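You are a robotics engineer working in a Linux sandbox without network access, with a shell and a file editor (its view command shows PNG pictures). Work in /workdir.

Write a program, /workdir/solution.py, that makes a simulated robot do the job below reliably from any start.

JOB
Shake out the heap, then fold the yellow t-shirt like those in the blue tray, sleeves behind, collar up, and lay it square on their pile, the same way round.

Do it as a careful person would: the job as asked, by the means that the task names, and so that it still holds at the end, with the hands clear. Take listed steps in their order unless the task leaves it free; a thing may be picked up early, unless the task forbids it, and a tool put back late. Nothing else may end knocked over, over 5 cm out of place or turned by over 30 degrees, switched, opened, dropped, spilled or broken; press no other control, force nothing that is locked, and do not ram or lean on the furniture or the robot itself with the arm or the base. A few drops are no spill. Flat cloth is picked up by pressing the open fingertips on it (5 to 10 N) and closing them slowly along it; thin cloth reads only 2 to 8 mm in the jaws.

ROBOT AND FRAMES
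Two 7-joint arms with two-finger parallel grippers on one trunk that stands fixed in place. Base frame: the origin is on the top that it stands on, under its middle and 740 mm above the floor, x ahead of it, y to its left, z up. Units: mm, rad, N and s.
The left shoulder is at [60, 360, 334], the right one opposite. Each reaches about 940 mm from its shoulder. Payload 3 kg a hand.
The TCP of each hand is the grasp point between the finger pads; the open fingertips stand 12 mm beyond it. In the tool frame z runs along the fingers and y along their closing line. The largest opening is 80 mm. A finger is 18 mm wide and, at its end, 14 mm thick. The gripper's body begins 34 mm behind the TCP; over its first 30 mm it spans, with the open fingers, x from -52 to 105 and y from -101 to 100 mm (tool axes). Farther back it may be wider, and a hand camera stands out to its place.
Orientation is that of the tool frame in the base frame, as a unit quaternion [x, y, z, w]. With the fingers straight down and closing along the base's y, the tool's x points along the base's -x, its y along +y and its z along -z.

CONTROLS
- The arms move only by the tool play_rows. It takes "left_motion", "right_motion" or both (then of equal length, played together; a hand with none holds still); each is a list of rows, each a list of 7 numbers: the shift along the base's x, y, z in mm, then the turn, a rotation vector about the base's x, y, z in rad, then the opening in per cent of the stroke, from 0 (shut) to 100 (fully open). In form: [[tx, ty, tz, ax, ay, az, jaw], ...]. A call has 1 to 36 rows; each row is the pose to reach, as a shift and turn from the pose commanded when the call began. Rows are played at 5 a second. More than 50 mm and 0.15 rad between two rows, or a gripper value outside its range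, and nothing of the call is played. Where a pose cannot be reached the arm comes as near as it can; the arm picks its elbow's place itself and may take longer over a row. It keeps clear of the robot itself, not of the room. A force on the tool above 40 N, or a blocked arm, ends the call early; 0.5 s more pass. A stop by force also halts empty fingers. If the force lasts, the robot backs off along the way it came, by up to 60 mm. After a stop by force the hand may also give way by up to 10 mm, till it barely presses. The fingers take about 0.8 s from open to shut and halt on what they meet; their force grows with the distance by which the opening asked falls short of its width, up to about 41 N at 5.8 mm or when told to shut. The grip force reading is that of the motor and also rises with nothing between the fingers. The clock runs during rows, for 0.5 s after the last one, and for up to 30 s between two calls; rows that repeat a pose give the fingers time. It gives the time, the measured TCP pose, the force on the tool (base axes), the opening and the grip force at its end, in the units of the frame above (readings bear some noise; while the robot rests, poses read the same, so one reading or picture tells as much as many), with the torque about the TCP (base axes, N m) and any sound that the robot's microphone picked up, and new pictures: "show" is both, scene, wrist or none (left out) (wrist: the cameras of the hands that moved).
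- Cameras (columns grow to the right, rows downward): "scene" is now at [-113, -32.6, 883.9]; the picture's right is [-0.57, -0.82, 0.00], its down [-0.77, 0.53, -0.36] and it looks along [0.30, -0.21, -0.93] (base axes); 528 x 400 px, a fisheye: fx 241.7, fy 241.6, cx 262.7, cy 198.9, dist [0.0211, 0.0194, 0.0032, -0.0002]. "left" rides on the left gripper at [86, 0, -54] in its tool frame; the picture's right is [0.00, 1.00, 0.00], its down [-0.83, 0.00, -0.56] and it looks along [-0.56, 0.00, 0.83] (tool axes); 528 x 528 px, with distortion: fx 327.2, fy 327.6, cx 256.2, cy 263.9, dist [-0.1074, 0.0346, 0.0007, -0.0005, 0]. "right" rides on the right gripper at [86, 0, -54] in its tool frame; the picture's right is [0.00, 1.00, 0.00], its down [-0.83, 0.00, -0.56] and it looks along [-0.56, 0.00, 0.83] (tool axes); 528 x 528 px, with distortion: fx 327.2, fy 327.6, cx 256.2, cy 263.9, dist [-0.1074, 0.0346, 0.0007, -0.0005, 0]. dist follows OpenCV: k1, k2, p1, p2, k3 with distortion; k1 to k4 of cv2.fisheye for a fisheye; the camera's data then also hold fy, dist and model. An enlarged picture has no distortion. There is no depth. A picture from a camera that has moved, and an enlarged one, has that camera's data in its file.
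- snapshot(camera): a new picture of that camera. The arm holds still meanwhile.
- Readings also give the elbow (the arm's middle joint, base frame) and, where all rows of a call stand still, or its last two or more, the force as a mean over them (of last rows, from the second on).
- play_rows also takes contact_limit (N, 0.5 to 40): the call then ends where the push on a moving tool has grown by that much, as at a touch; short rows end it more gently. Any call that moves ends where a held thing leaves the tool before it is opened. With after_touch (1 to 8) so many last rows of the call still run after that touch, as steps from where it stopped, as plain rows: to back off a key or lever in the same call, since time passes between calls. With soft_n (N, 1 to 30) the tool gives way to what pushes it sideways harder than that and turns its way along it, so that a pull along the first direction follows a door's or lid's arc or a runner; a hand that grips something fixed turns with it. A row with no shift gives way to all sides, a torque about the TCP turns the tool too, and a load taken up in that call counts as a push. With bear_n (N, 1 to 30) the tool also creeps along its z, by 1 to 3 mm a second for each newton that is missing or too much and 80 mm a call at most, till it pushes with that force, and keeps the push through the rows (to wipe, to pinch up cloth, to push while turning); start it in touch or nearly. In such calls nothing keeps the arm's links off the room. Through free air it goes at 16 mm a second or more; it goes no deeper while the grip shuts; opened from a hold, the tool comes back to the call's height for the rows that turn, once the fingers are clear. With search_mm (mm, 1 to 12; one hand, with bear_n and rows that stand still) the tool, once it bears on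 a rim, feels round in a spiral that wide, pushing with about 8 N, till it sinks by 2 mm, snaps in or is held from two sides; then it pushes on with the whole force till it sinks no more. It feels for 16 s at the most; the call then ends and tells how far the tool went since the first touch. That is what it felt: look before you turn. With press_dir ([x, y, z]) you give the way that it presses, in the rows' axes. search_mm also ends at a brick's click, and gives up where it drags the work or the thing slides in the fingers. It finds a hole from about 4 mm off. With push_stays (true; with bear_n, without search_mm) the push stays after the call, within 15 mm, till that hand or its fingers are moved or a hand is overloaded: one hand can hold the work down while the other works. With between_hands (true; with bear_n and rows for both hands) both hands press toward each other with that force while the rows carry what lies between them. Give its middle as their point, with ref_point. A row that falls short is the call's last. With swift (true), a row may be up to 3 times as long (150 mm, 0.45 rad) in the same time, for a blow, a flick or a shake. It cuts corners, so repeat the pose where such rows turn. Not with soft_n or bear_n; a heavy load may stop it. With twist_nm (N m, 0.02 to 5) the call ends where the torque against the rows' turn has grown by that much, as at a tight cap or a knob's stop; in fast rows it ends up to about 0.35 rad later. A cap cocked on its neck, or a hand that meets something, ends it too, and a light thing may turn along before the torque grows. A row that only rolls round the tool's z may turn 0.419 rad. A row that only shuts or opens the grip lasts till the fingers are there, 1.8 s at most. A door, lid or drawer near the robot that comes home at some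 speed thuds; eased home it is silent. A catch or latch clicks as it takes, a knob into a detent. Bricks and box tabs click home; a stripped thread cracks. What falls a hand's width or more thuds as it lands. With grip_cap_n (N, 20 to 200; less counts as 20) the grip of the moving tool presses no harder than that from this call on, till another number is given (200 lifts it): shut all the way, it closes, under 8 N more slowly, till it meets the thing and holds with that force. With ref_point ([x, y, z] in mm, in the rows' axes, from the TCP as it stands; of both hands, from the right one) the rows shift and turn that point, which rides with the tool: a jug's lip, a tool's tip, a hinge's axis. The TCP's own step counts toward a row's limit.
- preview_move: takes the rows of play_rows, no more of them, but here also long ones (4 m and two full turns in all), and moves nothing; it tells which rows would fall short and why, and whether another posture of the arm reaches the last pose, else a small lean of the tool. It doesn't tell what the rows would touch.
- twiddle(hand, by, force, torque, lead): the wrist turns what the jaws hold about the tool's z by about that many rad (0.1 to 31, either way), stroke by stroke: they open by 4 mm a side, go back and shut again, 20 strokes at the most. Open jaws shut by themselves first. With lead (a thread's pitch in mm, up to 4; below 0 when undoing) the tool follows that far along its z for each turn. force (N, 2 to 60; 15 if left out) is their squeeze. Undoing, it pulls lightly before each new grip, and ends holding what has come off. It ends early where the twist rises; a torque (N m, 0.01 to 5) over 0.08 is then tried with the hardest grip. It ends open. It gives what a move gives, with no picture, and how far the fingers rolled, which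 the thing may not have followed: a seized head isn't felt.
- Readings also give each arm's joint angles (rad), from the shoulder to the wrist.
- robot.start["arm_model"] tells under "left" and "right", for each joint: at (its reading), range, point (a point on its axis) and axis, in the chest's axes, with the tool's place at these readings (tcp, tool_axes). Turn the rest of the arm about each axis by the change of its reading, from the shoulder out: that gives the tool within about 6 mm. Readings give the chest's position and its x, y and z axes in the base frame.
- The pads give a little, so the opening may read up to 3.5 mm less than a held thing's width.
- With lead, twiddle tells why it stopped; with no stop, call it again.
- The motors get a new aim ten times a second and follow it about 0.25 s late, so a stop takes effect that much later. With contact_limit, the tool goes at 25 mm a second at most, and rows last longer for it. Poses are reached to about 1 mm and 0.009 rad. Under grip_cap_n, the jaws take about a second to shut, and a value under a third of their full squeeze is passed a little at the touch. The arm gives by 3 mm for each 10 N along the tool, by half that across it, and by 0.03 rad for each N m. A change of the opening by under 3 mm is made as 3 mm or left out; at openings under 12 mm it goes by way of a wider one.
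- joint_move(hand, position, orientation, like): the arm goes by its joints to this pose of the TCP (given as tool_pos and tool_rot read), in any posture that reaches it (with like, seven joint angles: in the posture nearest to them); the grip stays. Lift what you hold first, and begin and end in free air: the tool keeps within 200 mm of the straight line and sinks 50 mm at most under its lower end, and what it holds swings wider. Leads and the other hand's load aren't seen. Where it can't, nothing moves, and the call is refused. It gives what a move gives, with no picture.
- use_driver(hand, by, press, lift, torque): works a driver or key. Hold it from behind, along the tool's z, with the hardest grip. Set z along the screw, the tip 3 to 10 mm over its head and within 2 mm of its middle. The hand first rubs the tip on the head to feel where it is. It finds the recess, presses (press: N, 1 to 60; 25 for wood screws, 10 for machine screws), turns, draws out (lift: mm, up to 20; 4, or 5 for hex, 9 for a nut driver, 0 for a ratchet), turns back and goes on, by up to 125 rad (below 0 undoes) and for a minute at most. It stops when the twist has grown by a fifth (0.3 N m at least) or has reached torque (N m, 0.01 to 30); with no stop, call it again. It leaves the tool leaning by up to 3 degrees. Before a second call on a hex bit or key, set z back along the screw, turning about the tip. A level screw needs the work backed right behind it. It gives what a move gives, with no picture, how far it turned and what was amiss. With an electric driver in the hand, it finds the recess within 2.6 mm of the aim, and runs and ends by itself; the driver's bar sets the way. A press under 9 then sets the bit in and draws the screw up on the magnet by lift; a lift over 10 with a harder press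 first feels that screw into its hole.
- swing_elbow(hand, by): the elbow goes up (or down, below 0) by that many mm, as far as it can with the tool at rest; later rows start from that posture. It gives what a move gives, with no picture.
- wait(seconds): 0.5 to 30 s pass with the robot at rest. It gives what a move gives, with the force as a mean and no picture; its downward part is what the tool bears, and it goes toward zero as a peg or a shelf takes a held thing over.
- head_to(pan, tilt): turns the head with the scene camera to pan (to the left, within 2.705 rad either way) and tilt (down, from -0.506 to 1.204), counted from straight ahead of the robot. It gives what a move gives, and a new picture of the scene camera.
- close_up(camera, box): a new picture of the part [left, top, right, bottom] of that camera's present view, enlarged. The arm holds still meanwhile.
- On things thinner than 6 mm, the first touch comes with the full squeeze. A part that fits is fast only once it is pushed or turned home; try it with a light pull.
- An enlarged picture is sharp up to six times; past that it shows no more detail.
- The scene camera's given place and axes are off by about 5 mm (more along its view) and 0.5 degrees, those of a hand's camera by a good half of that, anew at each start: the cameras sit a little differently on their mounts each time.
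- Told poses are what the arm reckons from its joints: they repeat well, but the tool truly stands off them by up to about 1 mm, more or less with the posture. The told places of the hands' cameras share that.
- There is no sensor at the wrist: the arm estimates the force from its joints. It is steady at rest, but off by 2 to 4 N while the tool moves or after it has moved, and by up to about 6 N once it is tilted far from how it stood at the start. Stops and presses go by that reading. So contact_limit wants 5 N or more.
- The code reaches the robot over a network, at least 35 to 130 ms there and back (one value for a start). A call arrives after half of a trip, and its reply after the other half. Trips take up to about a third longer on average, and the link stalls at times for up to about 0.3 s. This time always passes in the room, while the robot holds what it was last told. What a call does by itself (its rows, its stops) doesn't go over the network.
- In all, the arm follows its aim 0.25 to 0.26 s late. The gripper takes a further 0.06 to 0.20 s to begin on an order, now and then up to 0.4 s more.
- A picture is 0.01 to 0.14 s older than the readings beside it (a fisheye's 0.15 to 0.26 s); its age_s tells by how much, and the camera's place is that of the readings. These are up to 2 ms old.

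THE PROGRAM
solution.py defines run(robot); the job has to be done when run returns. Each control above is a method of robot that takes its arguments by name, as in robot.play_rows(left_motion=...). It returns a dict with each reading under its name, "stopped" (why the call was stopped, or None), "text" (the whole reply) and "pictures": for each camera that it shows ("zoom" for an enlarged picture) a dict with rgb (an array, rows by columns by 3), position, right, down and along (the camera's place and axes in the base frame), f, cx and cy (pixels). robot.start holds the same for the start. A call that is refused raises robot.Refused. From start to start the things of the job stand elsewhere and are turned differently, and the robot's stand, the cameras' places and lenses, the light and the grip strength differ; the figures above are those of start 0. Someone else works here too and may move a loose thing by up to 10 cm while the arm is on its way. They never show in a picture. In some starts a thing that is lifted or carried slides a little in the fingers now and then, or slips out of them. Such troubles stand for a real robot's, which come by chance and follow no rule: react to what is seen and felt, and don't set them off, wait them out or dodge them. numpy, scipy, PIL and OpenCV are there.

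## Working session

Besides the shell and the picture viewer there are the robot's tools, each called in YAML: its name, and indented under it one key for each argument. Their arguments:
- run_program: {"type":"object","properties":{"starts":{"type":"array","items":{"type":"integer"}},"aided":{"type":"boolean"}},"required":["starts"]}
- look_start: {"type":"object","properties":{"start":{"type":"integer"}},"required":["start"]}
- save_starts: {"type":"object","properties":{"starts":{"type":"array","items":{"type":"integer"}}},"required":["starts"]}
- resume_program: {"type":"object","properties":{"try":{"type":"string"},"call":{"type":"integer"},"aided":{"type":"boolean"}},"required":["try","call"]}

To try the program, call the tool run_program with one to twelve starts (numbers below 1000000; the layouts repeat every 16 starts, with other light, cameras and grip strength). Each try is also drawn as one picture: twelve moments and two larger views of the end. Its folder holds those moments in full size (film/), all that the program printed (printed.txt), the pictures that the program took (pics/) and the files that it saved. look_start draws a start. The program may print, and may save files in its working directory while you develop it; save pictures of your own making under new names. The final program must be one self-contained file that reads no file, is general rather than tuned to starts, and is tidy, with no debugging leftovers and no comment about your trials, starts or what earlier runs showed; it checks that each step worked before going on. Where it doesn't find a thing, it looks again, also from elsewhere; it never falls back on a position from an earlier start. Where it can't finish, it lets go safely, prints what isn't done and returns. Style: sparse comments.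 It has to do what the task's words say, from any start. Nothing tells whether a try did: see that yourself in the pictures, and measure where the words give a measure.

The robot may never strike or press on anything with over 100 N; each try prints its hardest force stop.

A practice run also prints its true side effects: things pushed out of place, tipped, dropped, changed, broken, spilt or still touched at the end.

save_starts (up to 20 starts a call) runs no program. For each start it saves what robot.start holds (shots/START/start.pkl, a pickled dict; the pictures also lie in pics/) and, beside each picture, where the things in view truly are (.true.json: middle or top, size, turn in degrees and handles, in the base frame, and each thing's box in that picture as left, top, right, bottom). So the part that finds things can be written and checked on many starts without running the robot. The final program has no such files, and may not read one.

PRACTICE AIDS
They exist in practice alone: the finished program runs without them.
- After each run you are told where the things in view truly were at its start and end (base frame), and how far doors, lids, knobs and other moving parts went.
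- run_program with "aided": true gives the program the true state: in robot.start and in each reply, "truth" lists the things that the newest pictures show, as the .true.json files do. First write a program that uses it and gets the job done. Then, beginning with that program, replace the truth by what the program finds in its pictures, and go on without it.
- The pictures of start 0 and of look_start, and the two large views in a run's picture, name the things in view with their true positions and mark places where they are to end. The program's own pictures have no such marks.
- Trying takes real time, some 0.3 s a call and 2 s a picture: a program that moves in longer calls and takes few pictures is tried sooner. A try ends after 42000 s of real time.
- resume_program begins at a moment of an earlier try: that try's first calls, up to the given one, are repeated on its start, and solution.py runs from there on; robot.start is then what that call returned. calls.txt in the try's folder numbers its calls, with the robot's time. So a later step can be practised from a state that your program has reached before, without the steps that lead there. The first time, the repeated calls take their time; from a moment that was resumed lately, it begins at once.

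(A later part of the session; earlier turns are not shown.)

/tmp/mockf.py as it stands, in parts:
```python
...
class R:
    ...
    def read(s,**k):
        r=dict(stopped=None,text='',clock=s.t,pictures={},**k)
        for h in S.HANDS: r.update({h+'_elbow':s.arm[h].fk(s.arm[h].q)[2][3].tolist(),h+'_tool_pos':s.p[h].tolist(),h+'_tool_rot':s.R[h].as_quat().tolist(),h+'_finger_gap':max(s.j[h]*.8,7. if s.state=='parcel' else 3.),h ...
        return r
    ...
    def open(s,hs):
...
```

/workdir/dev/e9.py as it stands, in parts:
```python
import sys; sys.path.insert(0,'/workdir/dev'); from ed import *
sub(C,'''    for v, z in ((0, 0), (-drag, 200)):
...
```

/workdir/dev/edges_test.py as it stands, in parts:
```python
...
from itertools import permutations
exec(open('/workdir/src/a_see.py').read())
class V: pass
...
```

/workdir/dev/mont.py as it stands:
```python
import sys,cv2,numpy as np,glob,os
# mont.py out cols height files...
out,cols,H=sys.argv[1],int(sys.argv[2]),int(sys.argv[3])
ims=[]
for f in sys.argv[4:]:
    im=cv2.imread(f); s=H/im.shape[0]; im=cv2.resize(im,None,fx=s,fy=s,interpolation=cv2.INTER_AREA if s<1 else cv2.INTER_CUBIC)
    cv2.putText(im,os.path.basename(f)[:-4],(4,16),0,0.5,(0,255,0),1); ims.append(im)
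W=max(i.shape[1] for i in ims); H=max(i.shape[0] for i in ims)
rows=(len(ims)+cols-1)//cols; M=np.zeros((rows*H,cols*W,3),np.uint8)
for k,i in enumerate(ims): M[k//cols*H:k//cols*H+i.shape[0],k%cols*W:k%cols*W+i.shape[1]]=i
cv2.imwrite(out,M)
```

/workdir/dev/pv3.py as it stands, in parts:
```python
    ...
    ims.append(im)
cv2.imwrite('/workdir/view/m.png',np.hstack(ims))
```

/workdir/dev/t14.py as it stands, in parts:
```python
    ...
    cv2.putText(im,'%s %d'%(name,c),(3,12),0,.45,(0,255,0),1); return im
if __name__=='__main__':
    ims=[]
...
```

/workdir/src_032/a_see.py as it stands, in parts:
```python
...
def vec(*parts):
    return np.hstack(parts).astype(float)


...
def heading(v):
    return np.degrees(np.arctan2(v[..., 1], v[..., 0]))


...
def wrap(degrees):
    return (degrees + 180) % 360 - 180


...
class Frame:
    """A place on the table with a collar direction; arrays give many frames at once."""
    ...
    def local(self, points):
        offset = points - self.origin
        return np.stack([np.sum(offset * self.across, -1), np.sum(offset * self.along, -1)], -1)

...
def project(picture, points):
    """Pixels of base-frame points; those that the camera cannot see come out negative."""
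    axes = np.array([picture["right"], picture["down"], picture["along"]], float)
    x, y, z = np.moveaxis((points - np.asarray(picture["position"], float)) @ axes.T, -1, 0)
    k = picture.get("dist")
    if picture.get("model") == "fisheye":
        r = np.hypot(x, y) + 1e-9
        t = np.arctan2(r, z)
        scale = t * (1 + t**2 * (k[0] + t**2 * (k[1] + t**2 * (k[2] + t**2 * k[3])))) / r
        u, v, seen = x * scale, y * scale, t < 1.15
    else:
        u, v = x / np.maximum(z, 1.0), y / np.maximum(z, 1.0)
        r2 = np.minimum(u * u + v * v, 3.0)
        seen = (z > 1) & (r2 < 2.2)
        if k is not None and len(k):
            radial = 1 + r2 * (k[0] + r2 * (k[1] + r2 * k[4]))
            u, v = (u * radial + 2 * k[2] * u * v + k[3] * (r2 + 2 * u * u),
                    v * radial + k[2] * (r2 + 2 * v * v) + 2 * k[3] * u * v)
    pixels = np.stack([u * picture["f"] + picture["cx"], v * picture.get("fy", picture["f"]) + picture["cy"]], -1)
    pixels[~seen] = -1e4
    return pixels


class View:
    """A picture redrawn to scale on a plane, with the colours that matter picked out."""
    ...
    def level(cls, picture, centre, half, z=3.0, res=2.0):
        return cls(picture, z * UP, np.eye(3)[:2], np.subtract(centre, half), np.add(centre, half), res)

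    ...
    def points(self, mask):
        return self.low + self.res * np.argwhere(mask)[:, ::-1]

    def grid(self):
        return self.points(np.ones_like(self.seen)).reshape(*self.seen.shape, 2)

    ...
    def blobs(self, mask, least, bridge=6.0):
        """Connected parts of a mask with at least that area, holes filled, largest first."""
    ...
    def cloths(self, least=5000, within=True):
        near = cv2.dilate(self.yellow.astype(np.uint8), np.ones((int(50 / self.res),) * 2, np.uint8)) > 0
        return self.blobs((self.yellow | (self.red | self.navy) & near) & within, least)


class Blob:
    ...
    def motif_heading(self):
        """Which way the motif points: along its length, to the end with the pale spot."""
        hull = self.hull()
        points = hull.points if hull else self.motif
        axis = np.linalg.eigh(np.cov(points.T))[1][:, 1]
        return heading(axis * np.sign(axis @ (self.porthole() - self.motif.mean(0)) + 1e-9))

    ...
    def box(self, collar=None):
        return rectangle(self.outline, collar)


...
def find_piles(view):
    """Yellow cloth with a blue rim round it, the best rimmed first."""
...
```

View /workdir/runs/032_start207/film.png

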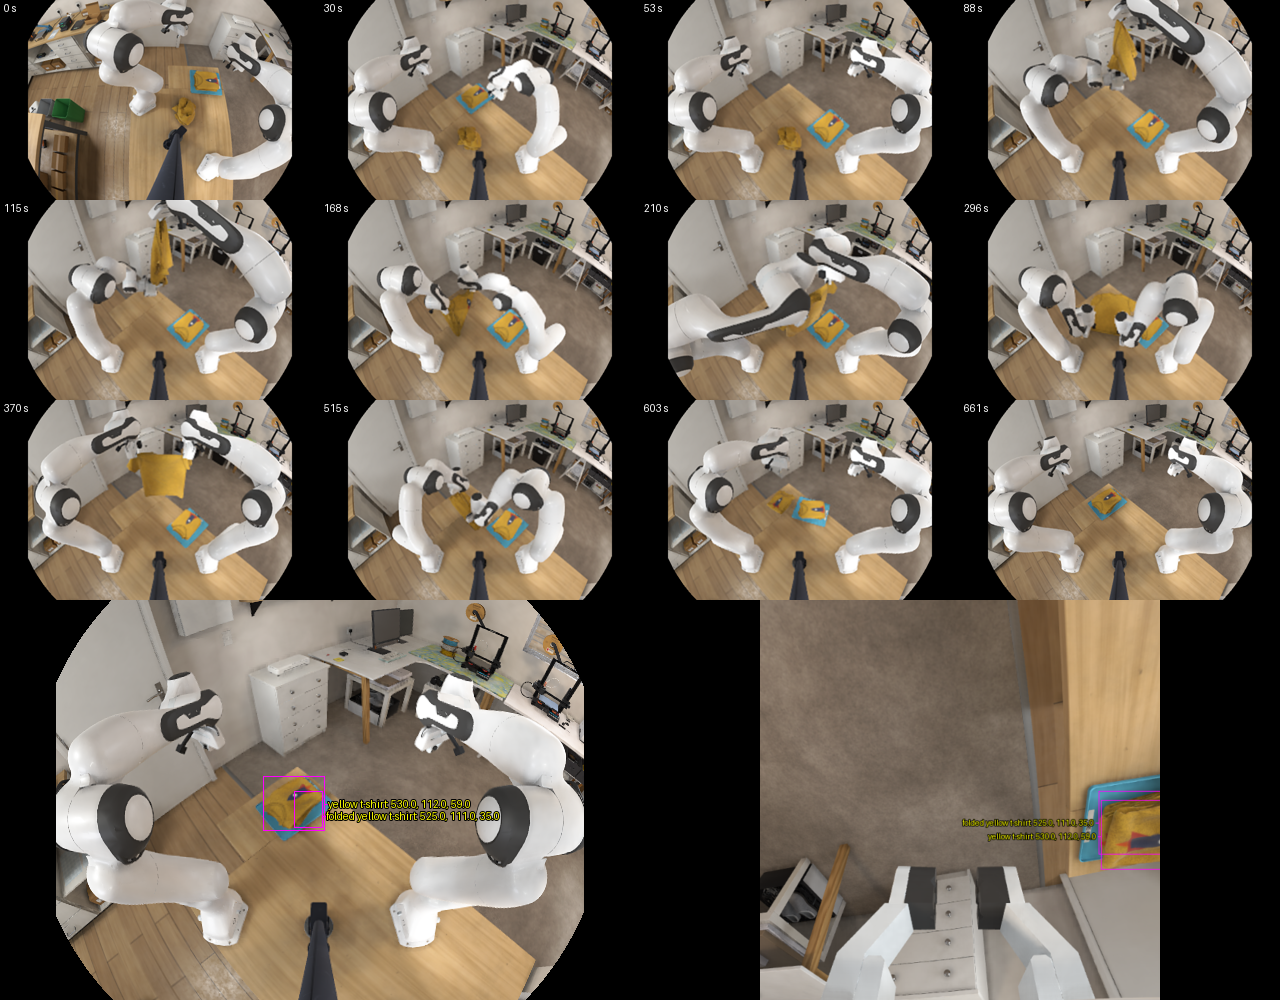

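```bash
cd /workdir; cat > dev/judge.py <<'E'
import sys,glob,json,numpy as np,cv2
exec(open('/workdir/src/a_see.py').read())
# start: (shirt middle, neck, top pile shirt x,y,yaw at the end)
T={200:((419,-423),(504,-337),(421,-423,-41)),201:((839,413),(760,505),None),202:((513,537),(401,530),(507,541,93)),203:((392,-443),(477,-366),(394,-452,-44)),
204:((349,-481),(419,-386),(352,-484,-43)),205:((528,529),(406,548),(520,534,89)),206:((422,638),(310,643),(421,647,94)),207:((530,112),(444,197),(525,111,57)),
208:((552,156),(473,237),(550,164,47)),209:((473,-523),(569,-445),(481,-511,-43)),210:((748,443),(655,524),(747,456,47)),211:((405,-458),(486,-369),(405,-445,-44))}
def load(f):
    p=json.load(open(f[:-3]+'json')); p['rgb']=cv2.imread(f)[:,:,::-1].copy(); return p
def rect(p,F,z,h=165,res=0.85):
    v=View(p,vec(F.origin,z),[vec(F.across,0),vec(-F.along,0)],(-h,-h),(h,h),res); sm=cv2.remap(p['rgb'],*np.moveaxis(project(p,v.origin+v.grid()@v.axes).astype(np.float32),-1,0),cv2.INTER_CUBIC)
    return v,np.ascontiguousarray(sm[:,:,::-1])
if __name__=='__main__':
    ims=[]
    for s,(m,neck,pile) in T.items():
        pile=pile or (835,428,43); F=Frame(pile[:2],pile[2]+90)
        fs=[f for f in sorted(glob.glob('/workdir/runs/032_start%d/pics/*.png'%s)) if 'scene' not in f and 'zoom' not in f]
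        p=load(fs[-2]); v,o=rect(p,F,58); px=lambda u,w:(int((u+165)/.85),int((165-w)/.85))
        for d,c in ((0,(0,255,0)),(25,(0,0,255))):
            for a in np.linspace(-1,1,25):
                for q in ((a*(94.5+d),114.5+d),(a*(94.5+d),-114.5-d),(94.5+d,a*(114.5+d)),(-94.5-d,a*(114.5+d))): cv2.circle(o,px(*q),1,c,-1)
        cv2.putText(o,str(s),(4,20),0,.7,(255,255,255),2); ims.append(o)
        print(s,'middle',F.local(np.array(m,float)).round(),'neck',F.local(np.array(neck,float)).round(),'heading',round(wrap(heading(np.subtract(neck,m))-F.angle)))
    cv2.imwrite('/workdir/view/m.png',np.vstack([np.hstack(ims[i:i+4]) for i in (0,4,8)]))
E
python3 dev/judge.py
```

```text
200 middle [-2. -1.] neck [  6. 119.] heading -4
201 middle [ -7. -14.] neck [ -2. 107.] heading -2
202 middle [-4. -6.] neck [ -5. 106.] heading 1
203 middle [-8.  5.] neck [ -0. 120.] heading -4
204 middle [-4.  0.] neck [-18. 117.] heading 7
205 middle [-5. -8.] neck [ 12. 114.] heading -8
206 middle [-9. -0.] neck [  4. 111.] heading -7
207 middle [ 4. -4.] neck [ 28. 115.] heading -12
208 middle [-4. -7.] neck [  1. 106.] heading -3
209 middle [  2. -14.] neck [ 19. 108.] heading -8
210 middle [ -9. -10.] neck [-13. 114.] heading 2
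211 middle [ 9. -9.] neck [  5. 111.] heading 2
```

View /workdir/view/m.png

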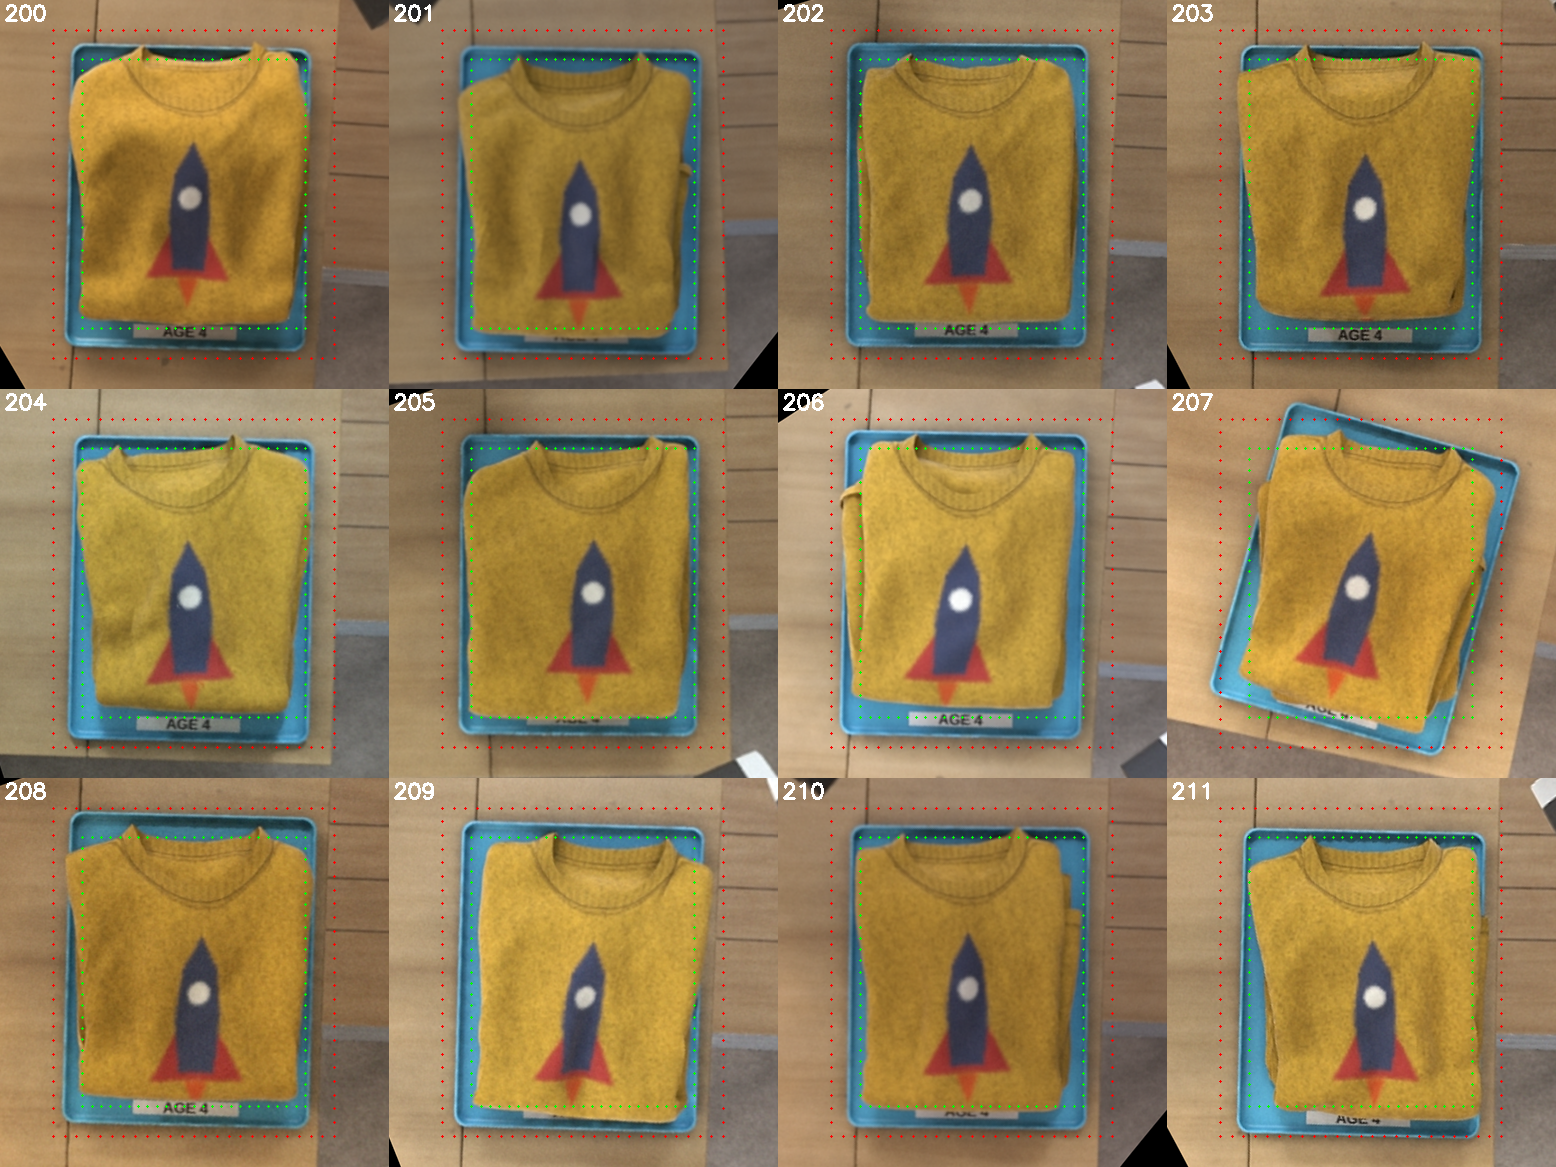

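```bash
cd /workdir; cat > dev/judge2.py <<'E'
import sys; sys.path.insert(0,'/workdir/dev')
from judge import *
def parcel_pic(s):
    fs=[f for f in sorted(glob.glob('/workdir/runs/032_start%d/pics/*.png'%s)) if 'scene' not in f and 'zoom' not in f]
    for f in fs[::-1][:14]:
        p=load(f); pos=np.array(p['position']); al=np.array(p['along'])
        if abs(pos[2]-450)>9: continue
        c=pos[:2]-al[:2]*pos[2]/al[2]; v=View.level(dict(p,last_row=350),c,(330,330),12,1.0); piles=find_piles(View.level(p,c,(330,330),34,1.5))
        bs=[b for b in v.cloths(20000) if b.shows_motif and b.whole and all(np.linalg.norm(b.centre-q.centre)>90 for q in piles)]
        if bs: return p,bs[0],f
if __name__=='__main__':
    rows=[]
    for s in map(int,sys.argv[1:]):
        m,neck,pile=T[s]; pile=pile or (835,428,43); F=Frame(pile[:2],(42 if s==207 else pile[2])+90)
        fs=[f for f in sorted(glob.glob('/workdir/runs/032_start%d/pics/*.png'%s)) if 'scene' not in f and 'zoom' not in f]
        ims=[rect(load(f),F,52,150,0.78)[1] for f in fs[-2:]]
        r=parcel_pic(s)
        if r: G,size=r[1].box(r[1].motif_heading()); ims.append(rect(r[0],G,12,150,0.78)[1]); print(s,r[2][-14:],size.round())
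        else: ims.append(0*ims[0])
        for o in ims:
            for u in range(-120,121,10): x=int((u+150)/.78); o[:8+8*(u%50==0),x]=(255,255,255); o[-8-8*(u%50==0):,x]=(255,255,255)
        cv2.putText(ims[0],str(s),(4,40),0,.7,(255,255,255),2); rows.append(np.vstack(ims))
    cv2.imwrite('/workdir/view/m.png',np.hstack(rows))
E
python3 dev/judge2.py 206 207 210 211
```

```text
206 /173_right.png [184. 230.]
207 s/428_left.png [187. 236.]
210 s/432_left.png [185. 241.]
211 s/313_left.png [199. 236.]
```

View /workdir/view/m.png

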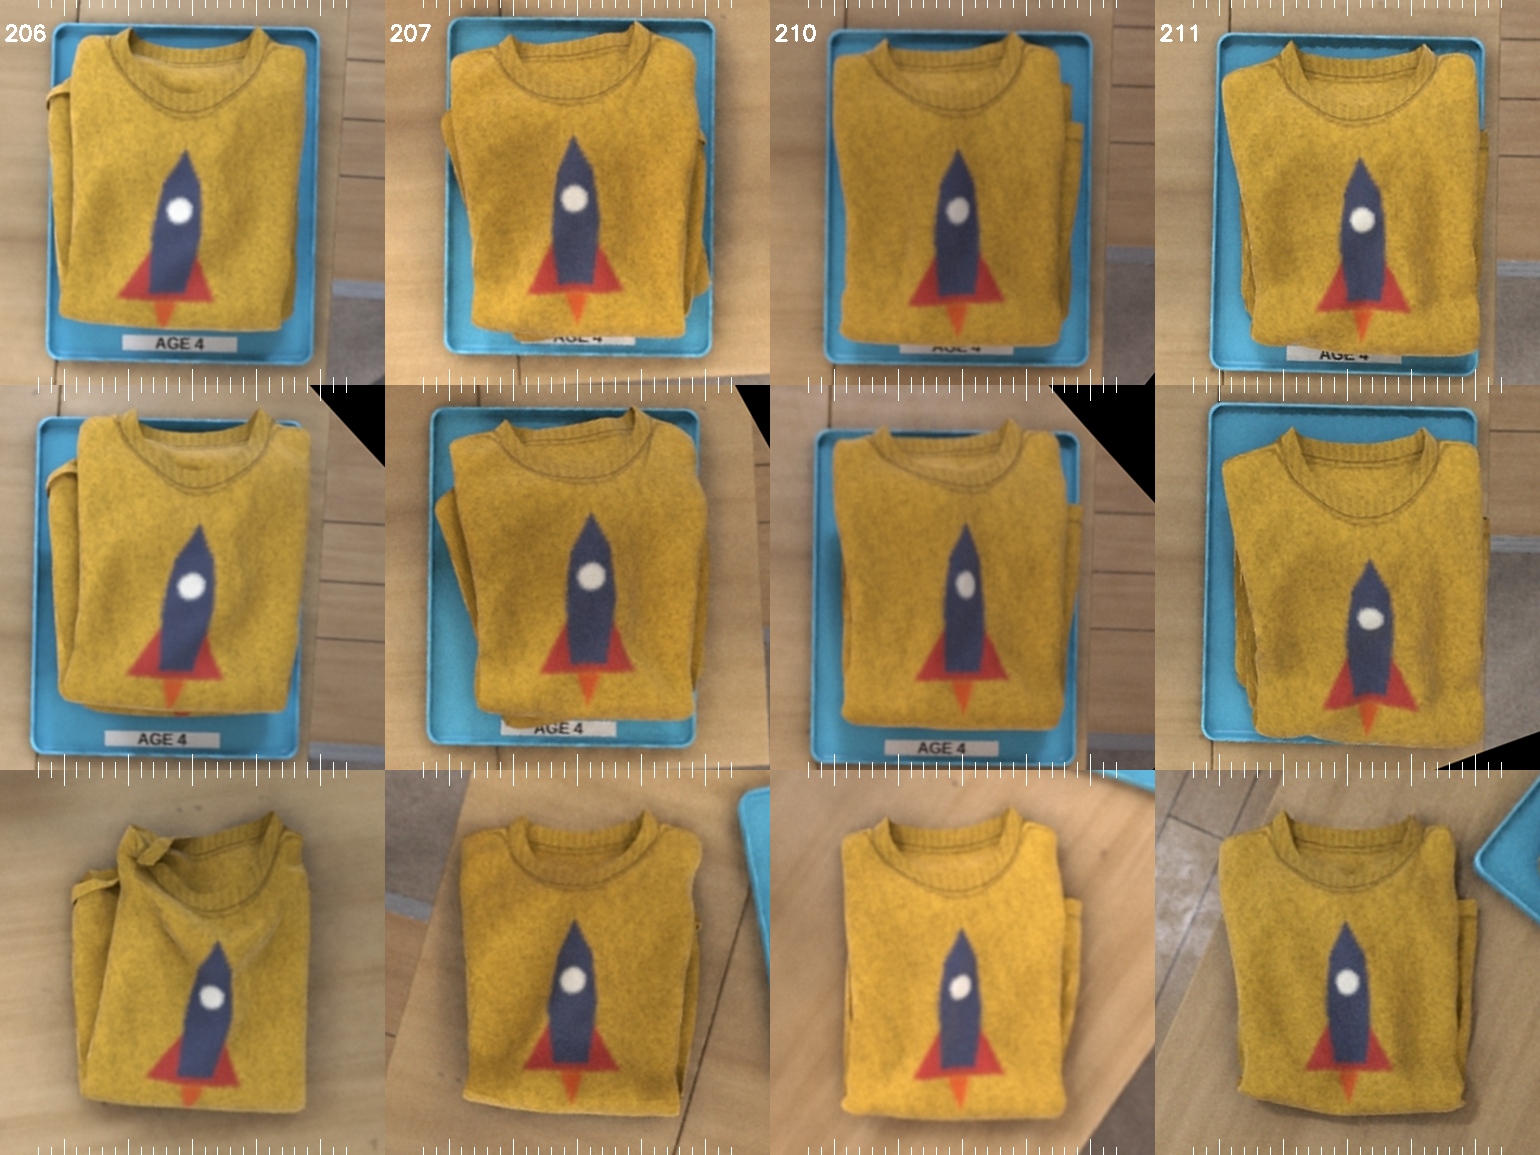

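```bash
cd /workdir; cat > /tmp/p207.py <<'E'
import sys; sys.path.insert(0,'/workdir/dev')
from judge import *
s=int(sys.argv[1]); lo=int(sys.argv[2]); ims=[]
for f in sorted(glob.glob('/workdir/runs/032_start%d/pics/*.png'%s)):
    n=int(f.split('/')[-1][:3])
    if 'zoom' in f or n<lo: continue
    p=load(f)
    if 'scene' in f or p['position'][2]<400 or p['along'][2]>-0.6: continue
    v=View.level(p,(400,-20),(400,480),20,3.4); o=np.clip(v.rgb,0,255).astype(np.uint8)[:,:,::-1].copy(); o[~v.seen]=0
    o=np.ascontiguousarray(np.rot90(o)[:,::-1]); cv2.putText(o,f.split('/')[-1][:-4],(4,16),0,.55,(0,255,0),2); ims.append(o)
print(len(ims)); ims=ims[:25]; ims+= [0*ims[0]]*(-len(ims)%5)
cv2.imwrite('/workdir/view/m.png',np.vstack([np.hstack(ims[i:i+5]) for i in range(0,len(ims),5)]))
E
python3 /tmp/p207.py 207 40; ls runs/032_start207/pics | grep png | tr '\n' ' ' | sed 's/.png//g' | cut -c1-1300
```

```text
27
000_left 000_right 000_scene 002_scene 004_left 006_left 009_scene 031_right 043_right 046_scene 049_right 059_right 062_right 068_left 070_left 077_right 079_right 086_left 088_left 098_left 099_right 102_left 118_left 119_right 124_left 141_left 142_right 146_left 155_zoom 162_left 163_right 165_left 175_zoom 183_left 184_right 187_left 196_zoom 203_left 204_right 207_left 216_zoom 224_left 225_right 229_left 238_zoom 244_left 245_right 249_left 257_zoom 265_left 266_right 269_left 278_zoom 284_left 285_right 289_left 298_right 300_right 305_left 307_left 316_left 317_right 319_left 329_zoom 335_left 336_right 338_left 347_zoom 353_left 354_right 357_left 371_left 382_left 395_right 397_left 413_right 415_left 426_right 428_left 446_right 456_left 458_left 460_left 463_scene 
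```

View /workdir/view/m.png

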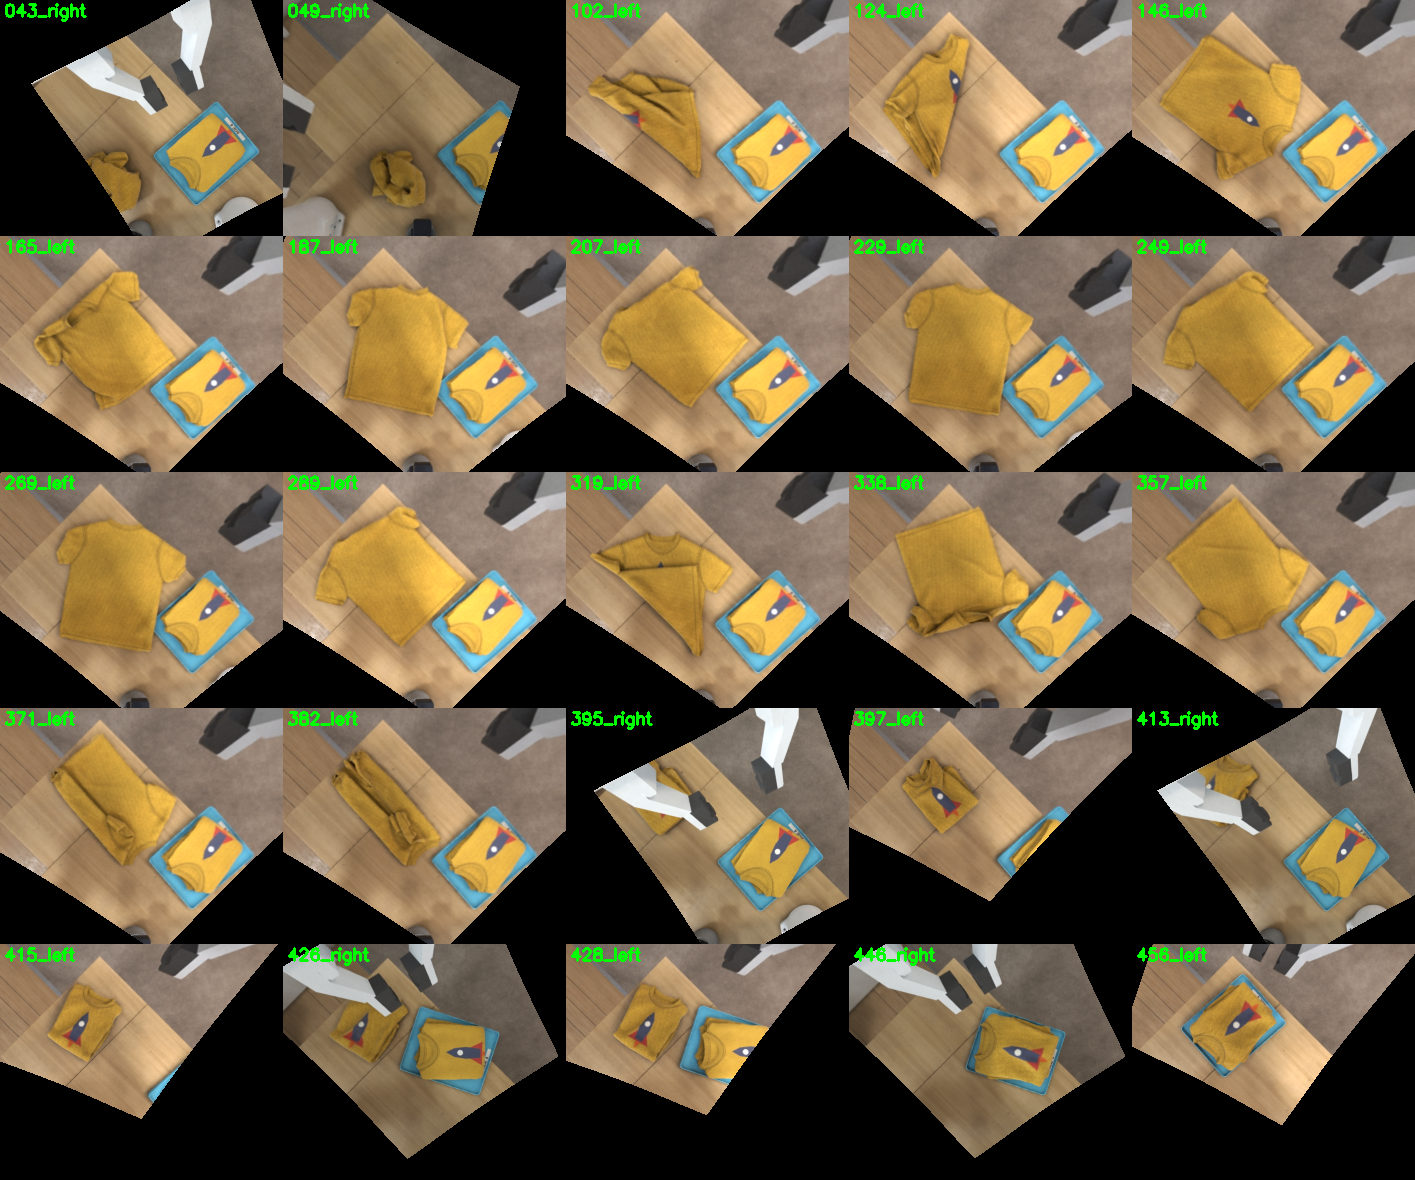

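```bash
cd /workdir; cat > /tmp/ang.py <<'E'
import sys; sys.path.insert(0,'/workdir/dev')
from judge import *
run=sys.argv[1]; c=np.array(list(map(float,sys.argv[2:4])))
for f in sorted(glob.glob('/workdir/runs/%s/pics/*.png'%run)):
    if 'zoom' in f or 'scene' in f: continue
    p=load(f)
    if p['position'][2]<400 or p['along'][2]>-0.6: continue
    v=View.level(p,c,(120,120),46,1.0); bs=v.blobs(v.red|v.navy,1500,12)
    if not bs or not bs[0].whole: continue
    b=bs[0]; ax=np.linalg.eigh(np.cov(v.points(b.mask&v.navy).T))[1][:,1]
    print(f.split('/')[-1][:-4],b.centre.round(),round(heading(ax)%180),end=' | ')
E
python3 /tmp/ang.py 032_start207 290 -250; echo; grep -c . runs/032_start207/calls.txt; sed -n 128,150p runs/032_start207/calls.txt | tr '\n' ';'; python3 dev/mont.py view/m.png 3 400 runs/032_start207/film/0[5-9]* runs/032_start207/pics/155_zoom.png
```

```text
043_right [ 322. -282.] 131 | 102_left [ 336. -283.] 129 | 124_left [ 336. -283.] 130 | 146_left [ 336. -284.] 130 | 165_left [ 335. -283.] 130 | 187_left [ 342. -278.] 129 | 207_left [ 342. -277.] 128 | 229_left [ 354. -271.] 133 | 249_left [ 354. -270.] 132 | 269_left [ 363. -263.] 135 | 289_left [ 363. -261.] 134 | 319_left [ 363. -263.] 135 | 338_left [ 360. -268.] 140 | 357_left [ 360. -268.] 140 | 371_left [ 361. -268.] 139 | 382_left [ 360. -268.] 140 | 395_right [ 340. -273.] 146 | 413_right [ 340. -273.] 146 | 
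416
128 202.9 s play_rows;129 203.0 s close_up;130 205.0 s preview_move;131 207.0 s play_rows;132 209.8 s play_rows;133 213.7 s play_rows;134 215.3 s play_rows;135 215.4 s snapshot;136 215.5 s snapshot;137 217.4 s play_rows;138 217.5 s snapshot;139 217.8 s preview_move;140 219.8 s play_rows;141 219.9 s preview_move;142 222.0 s play_rows;143 224.2 s play_rows;144 224.8 s play_rows;145 226.6 s play_rows;146 229.4 s play_rows;147 229.5 s close_up;148 231.4 s preview_move;149 233.2 s play_rows;150 235.8 s play_rows;
```

View /workdir/view/m.png

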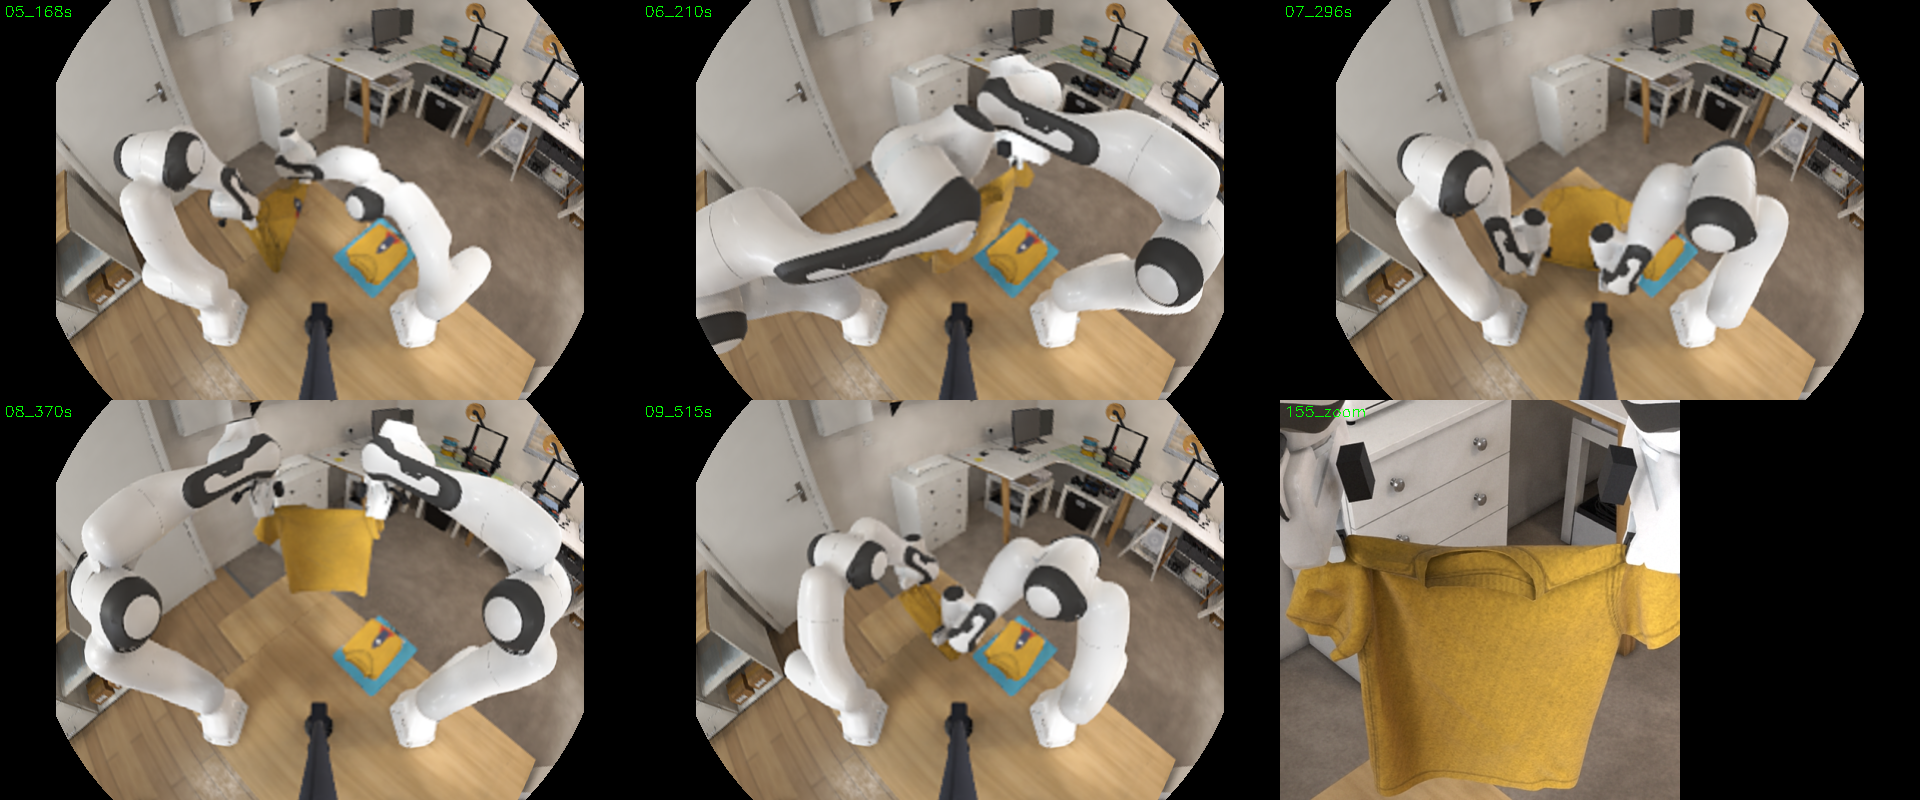

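```bash
cd /workdir; wc -l src/*.py solution.py
```

```text
   416 src/a_see.py
   333 src/b_move.py
  1074 src/c_job.py
    90 src/d_dev.py
     2 src/e_var.py
     7 src/e_var_base.py
  1773 solution.py
  3695 total
```

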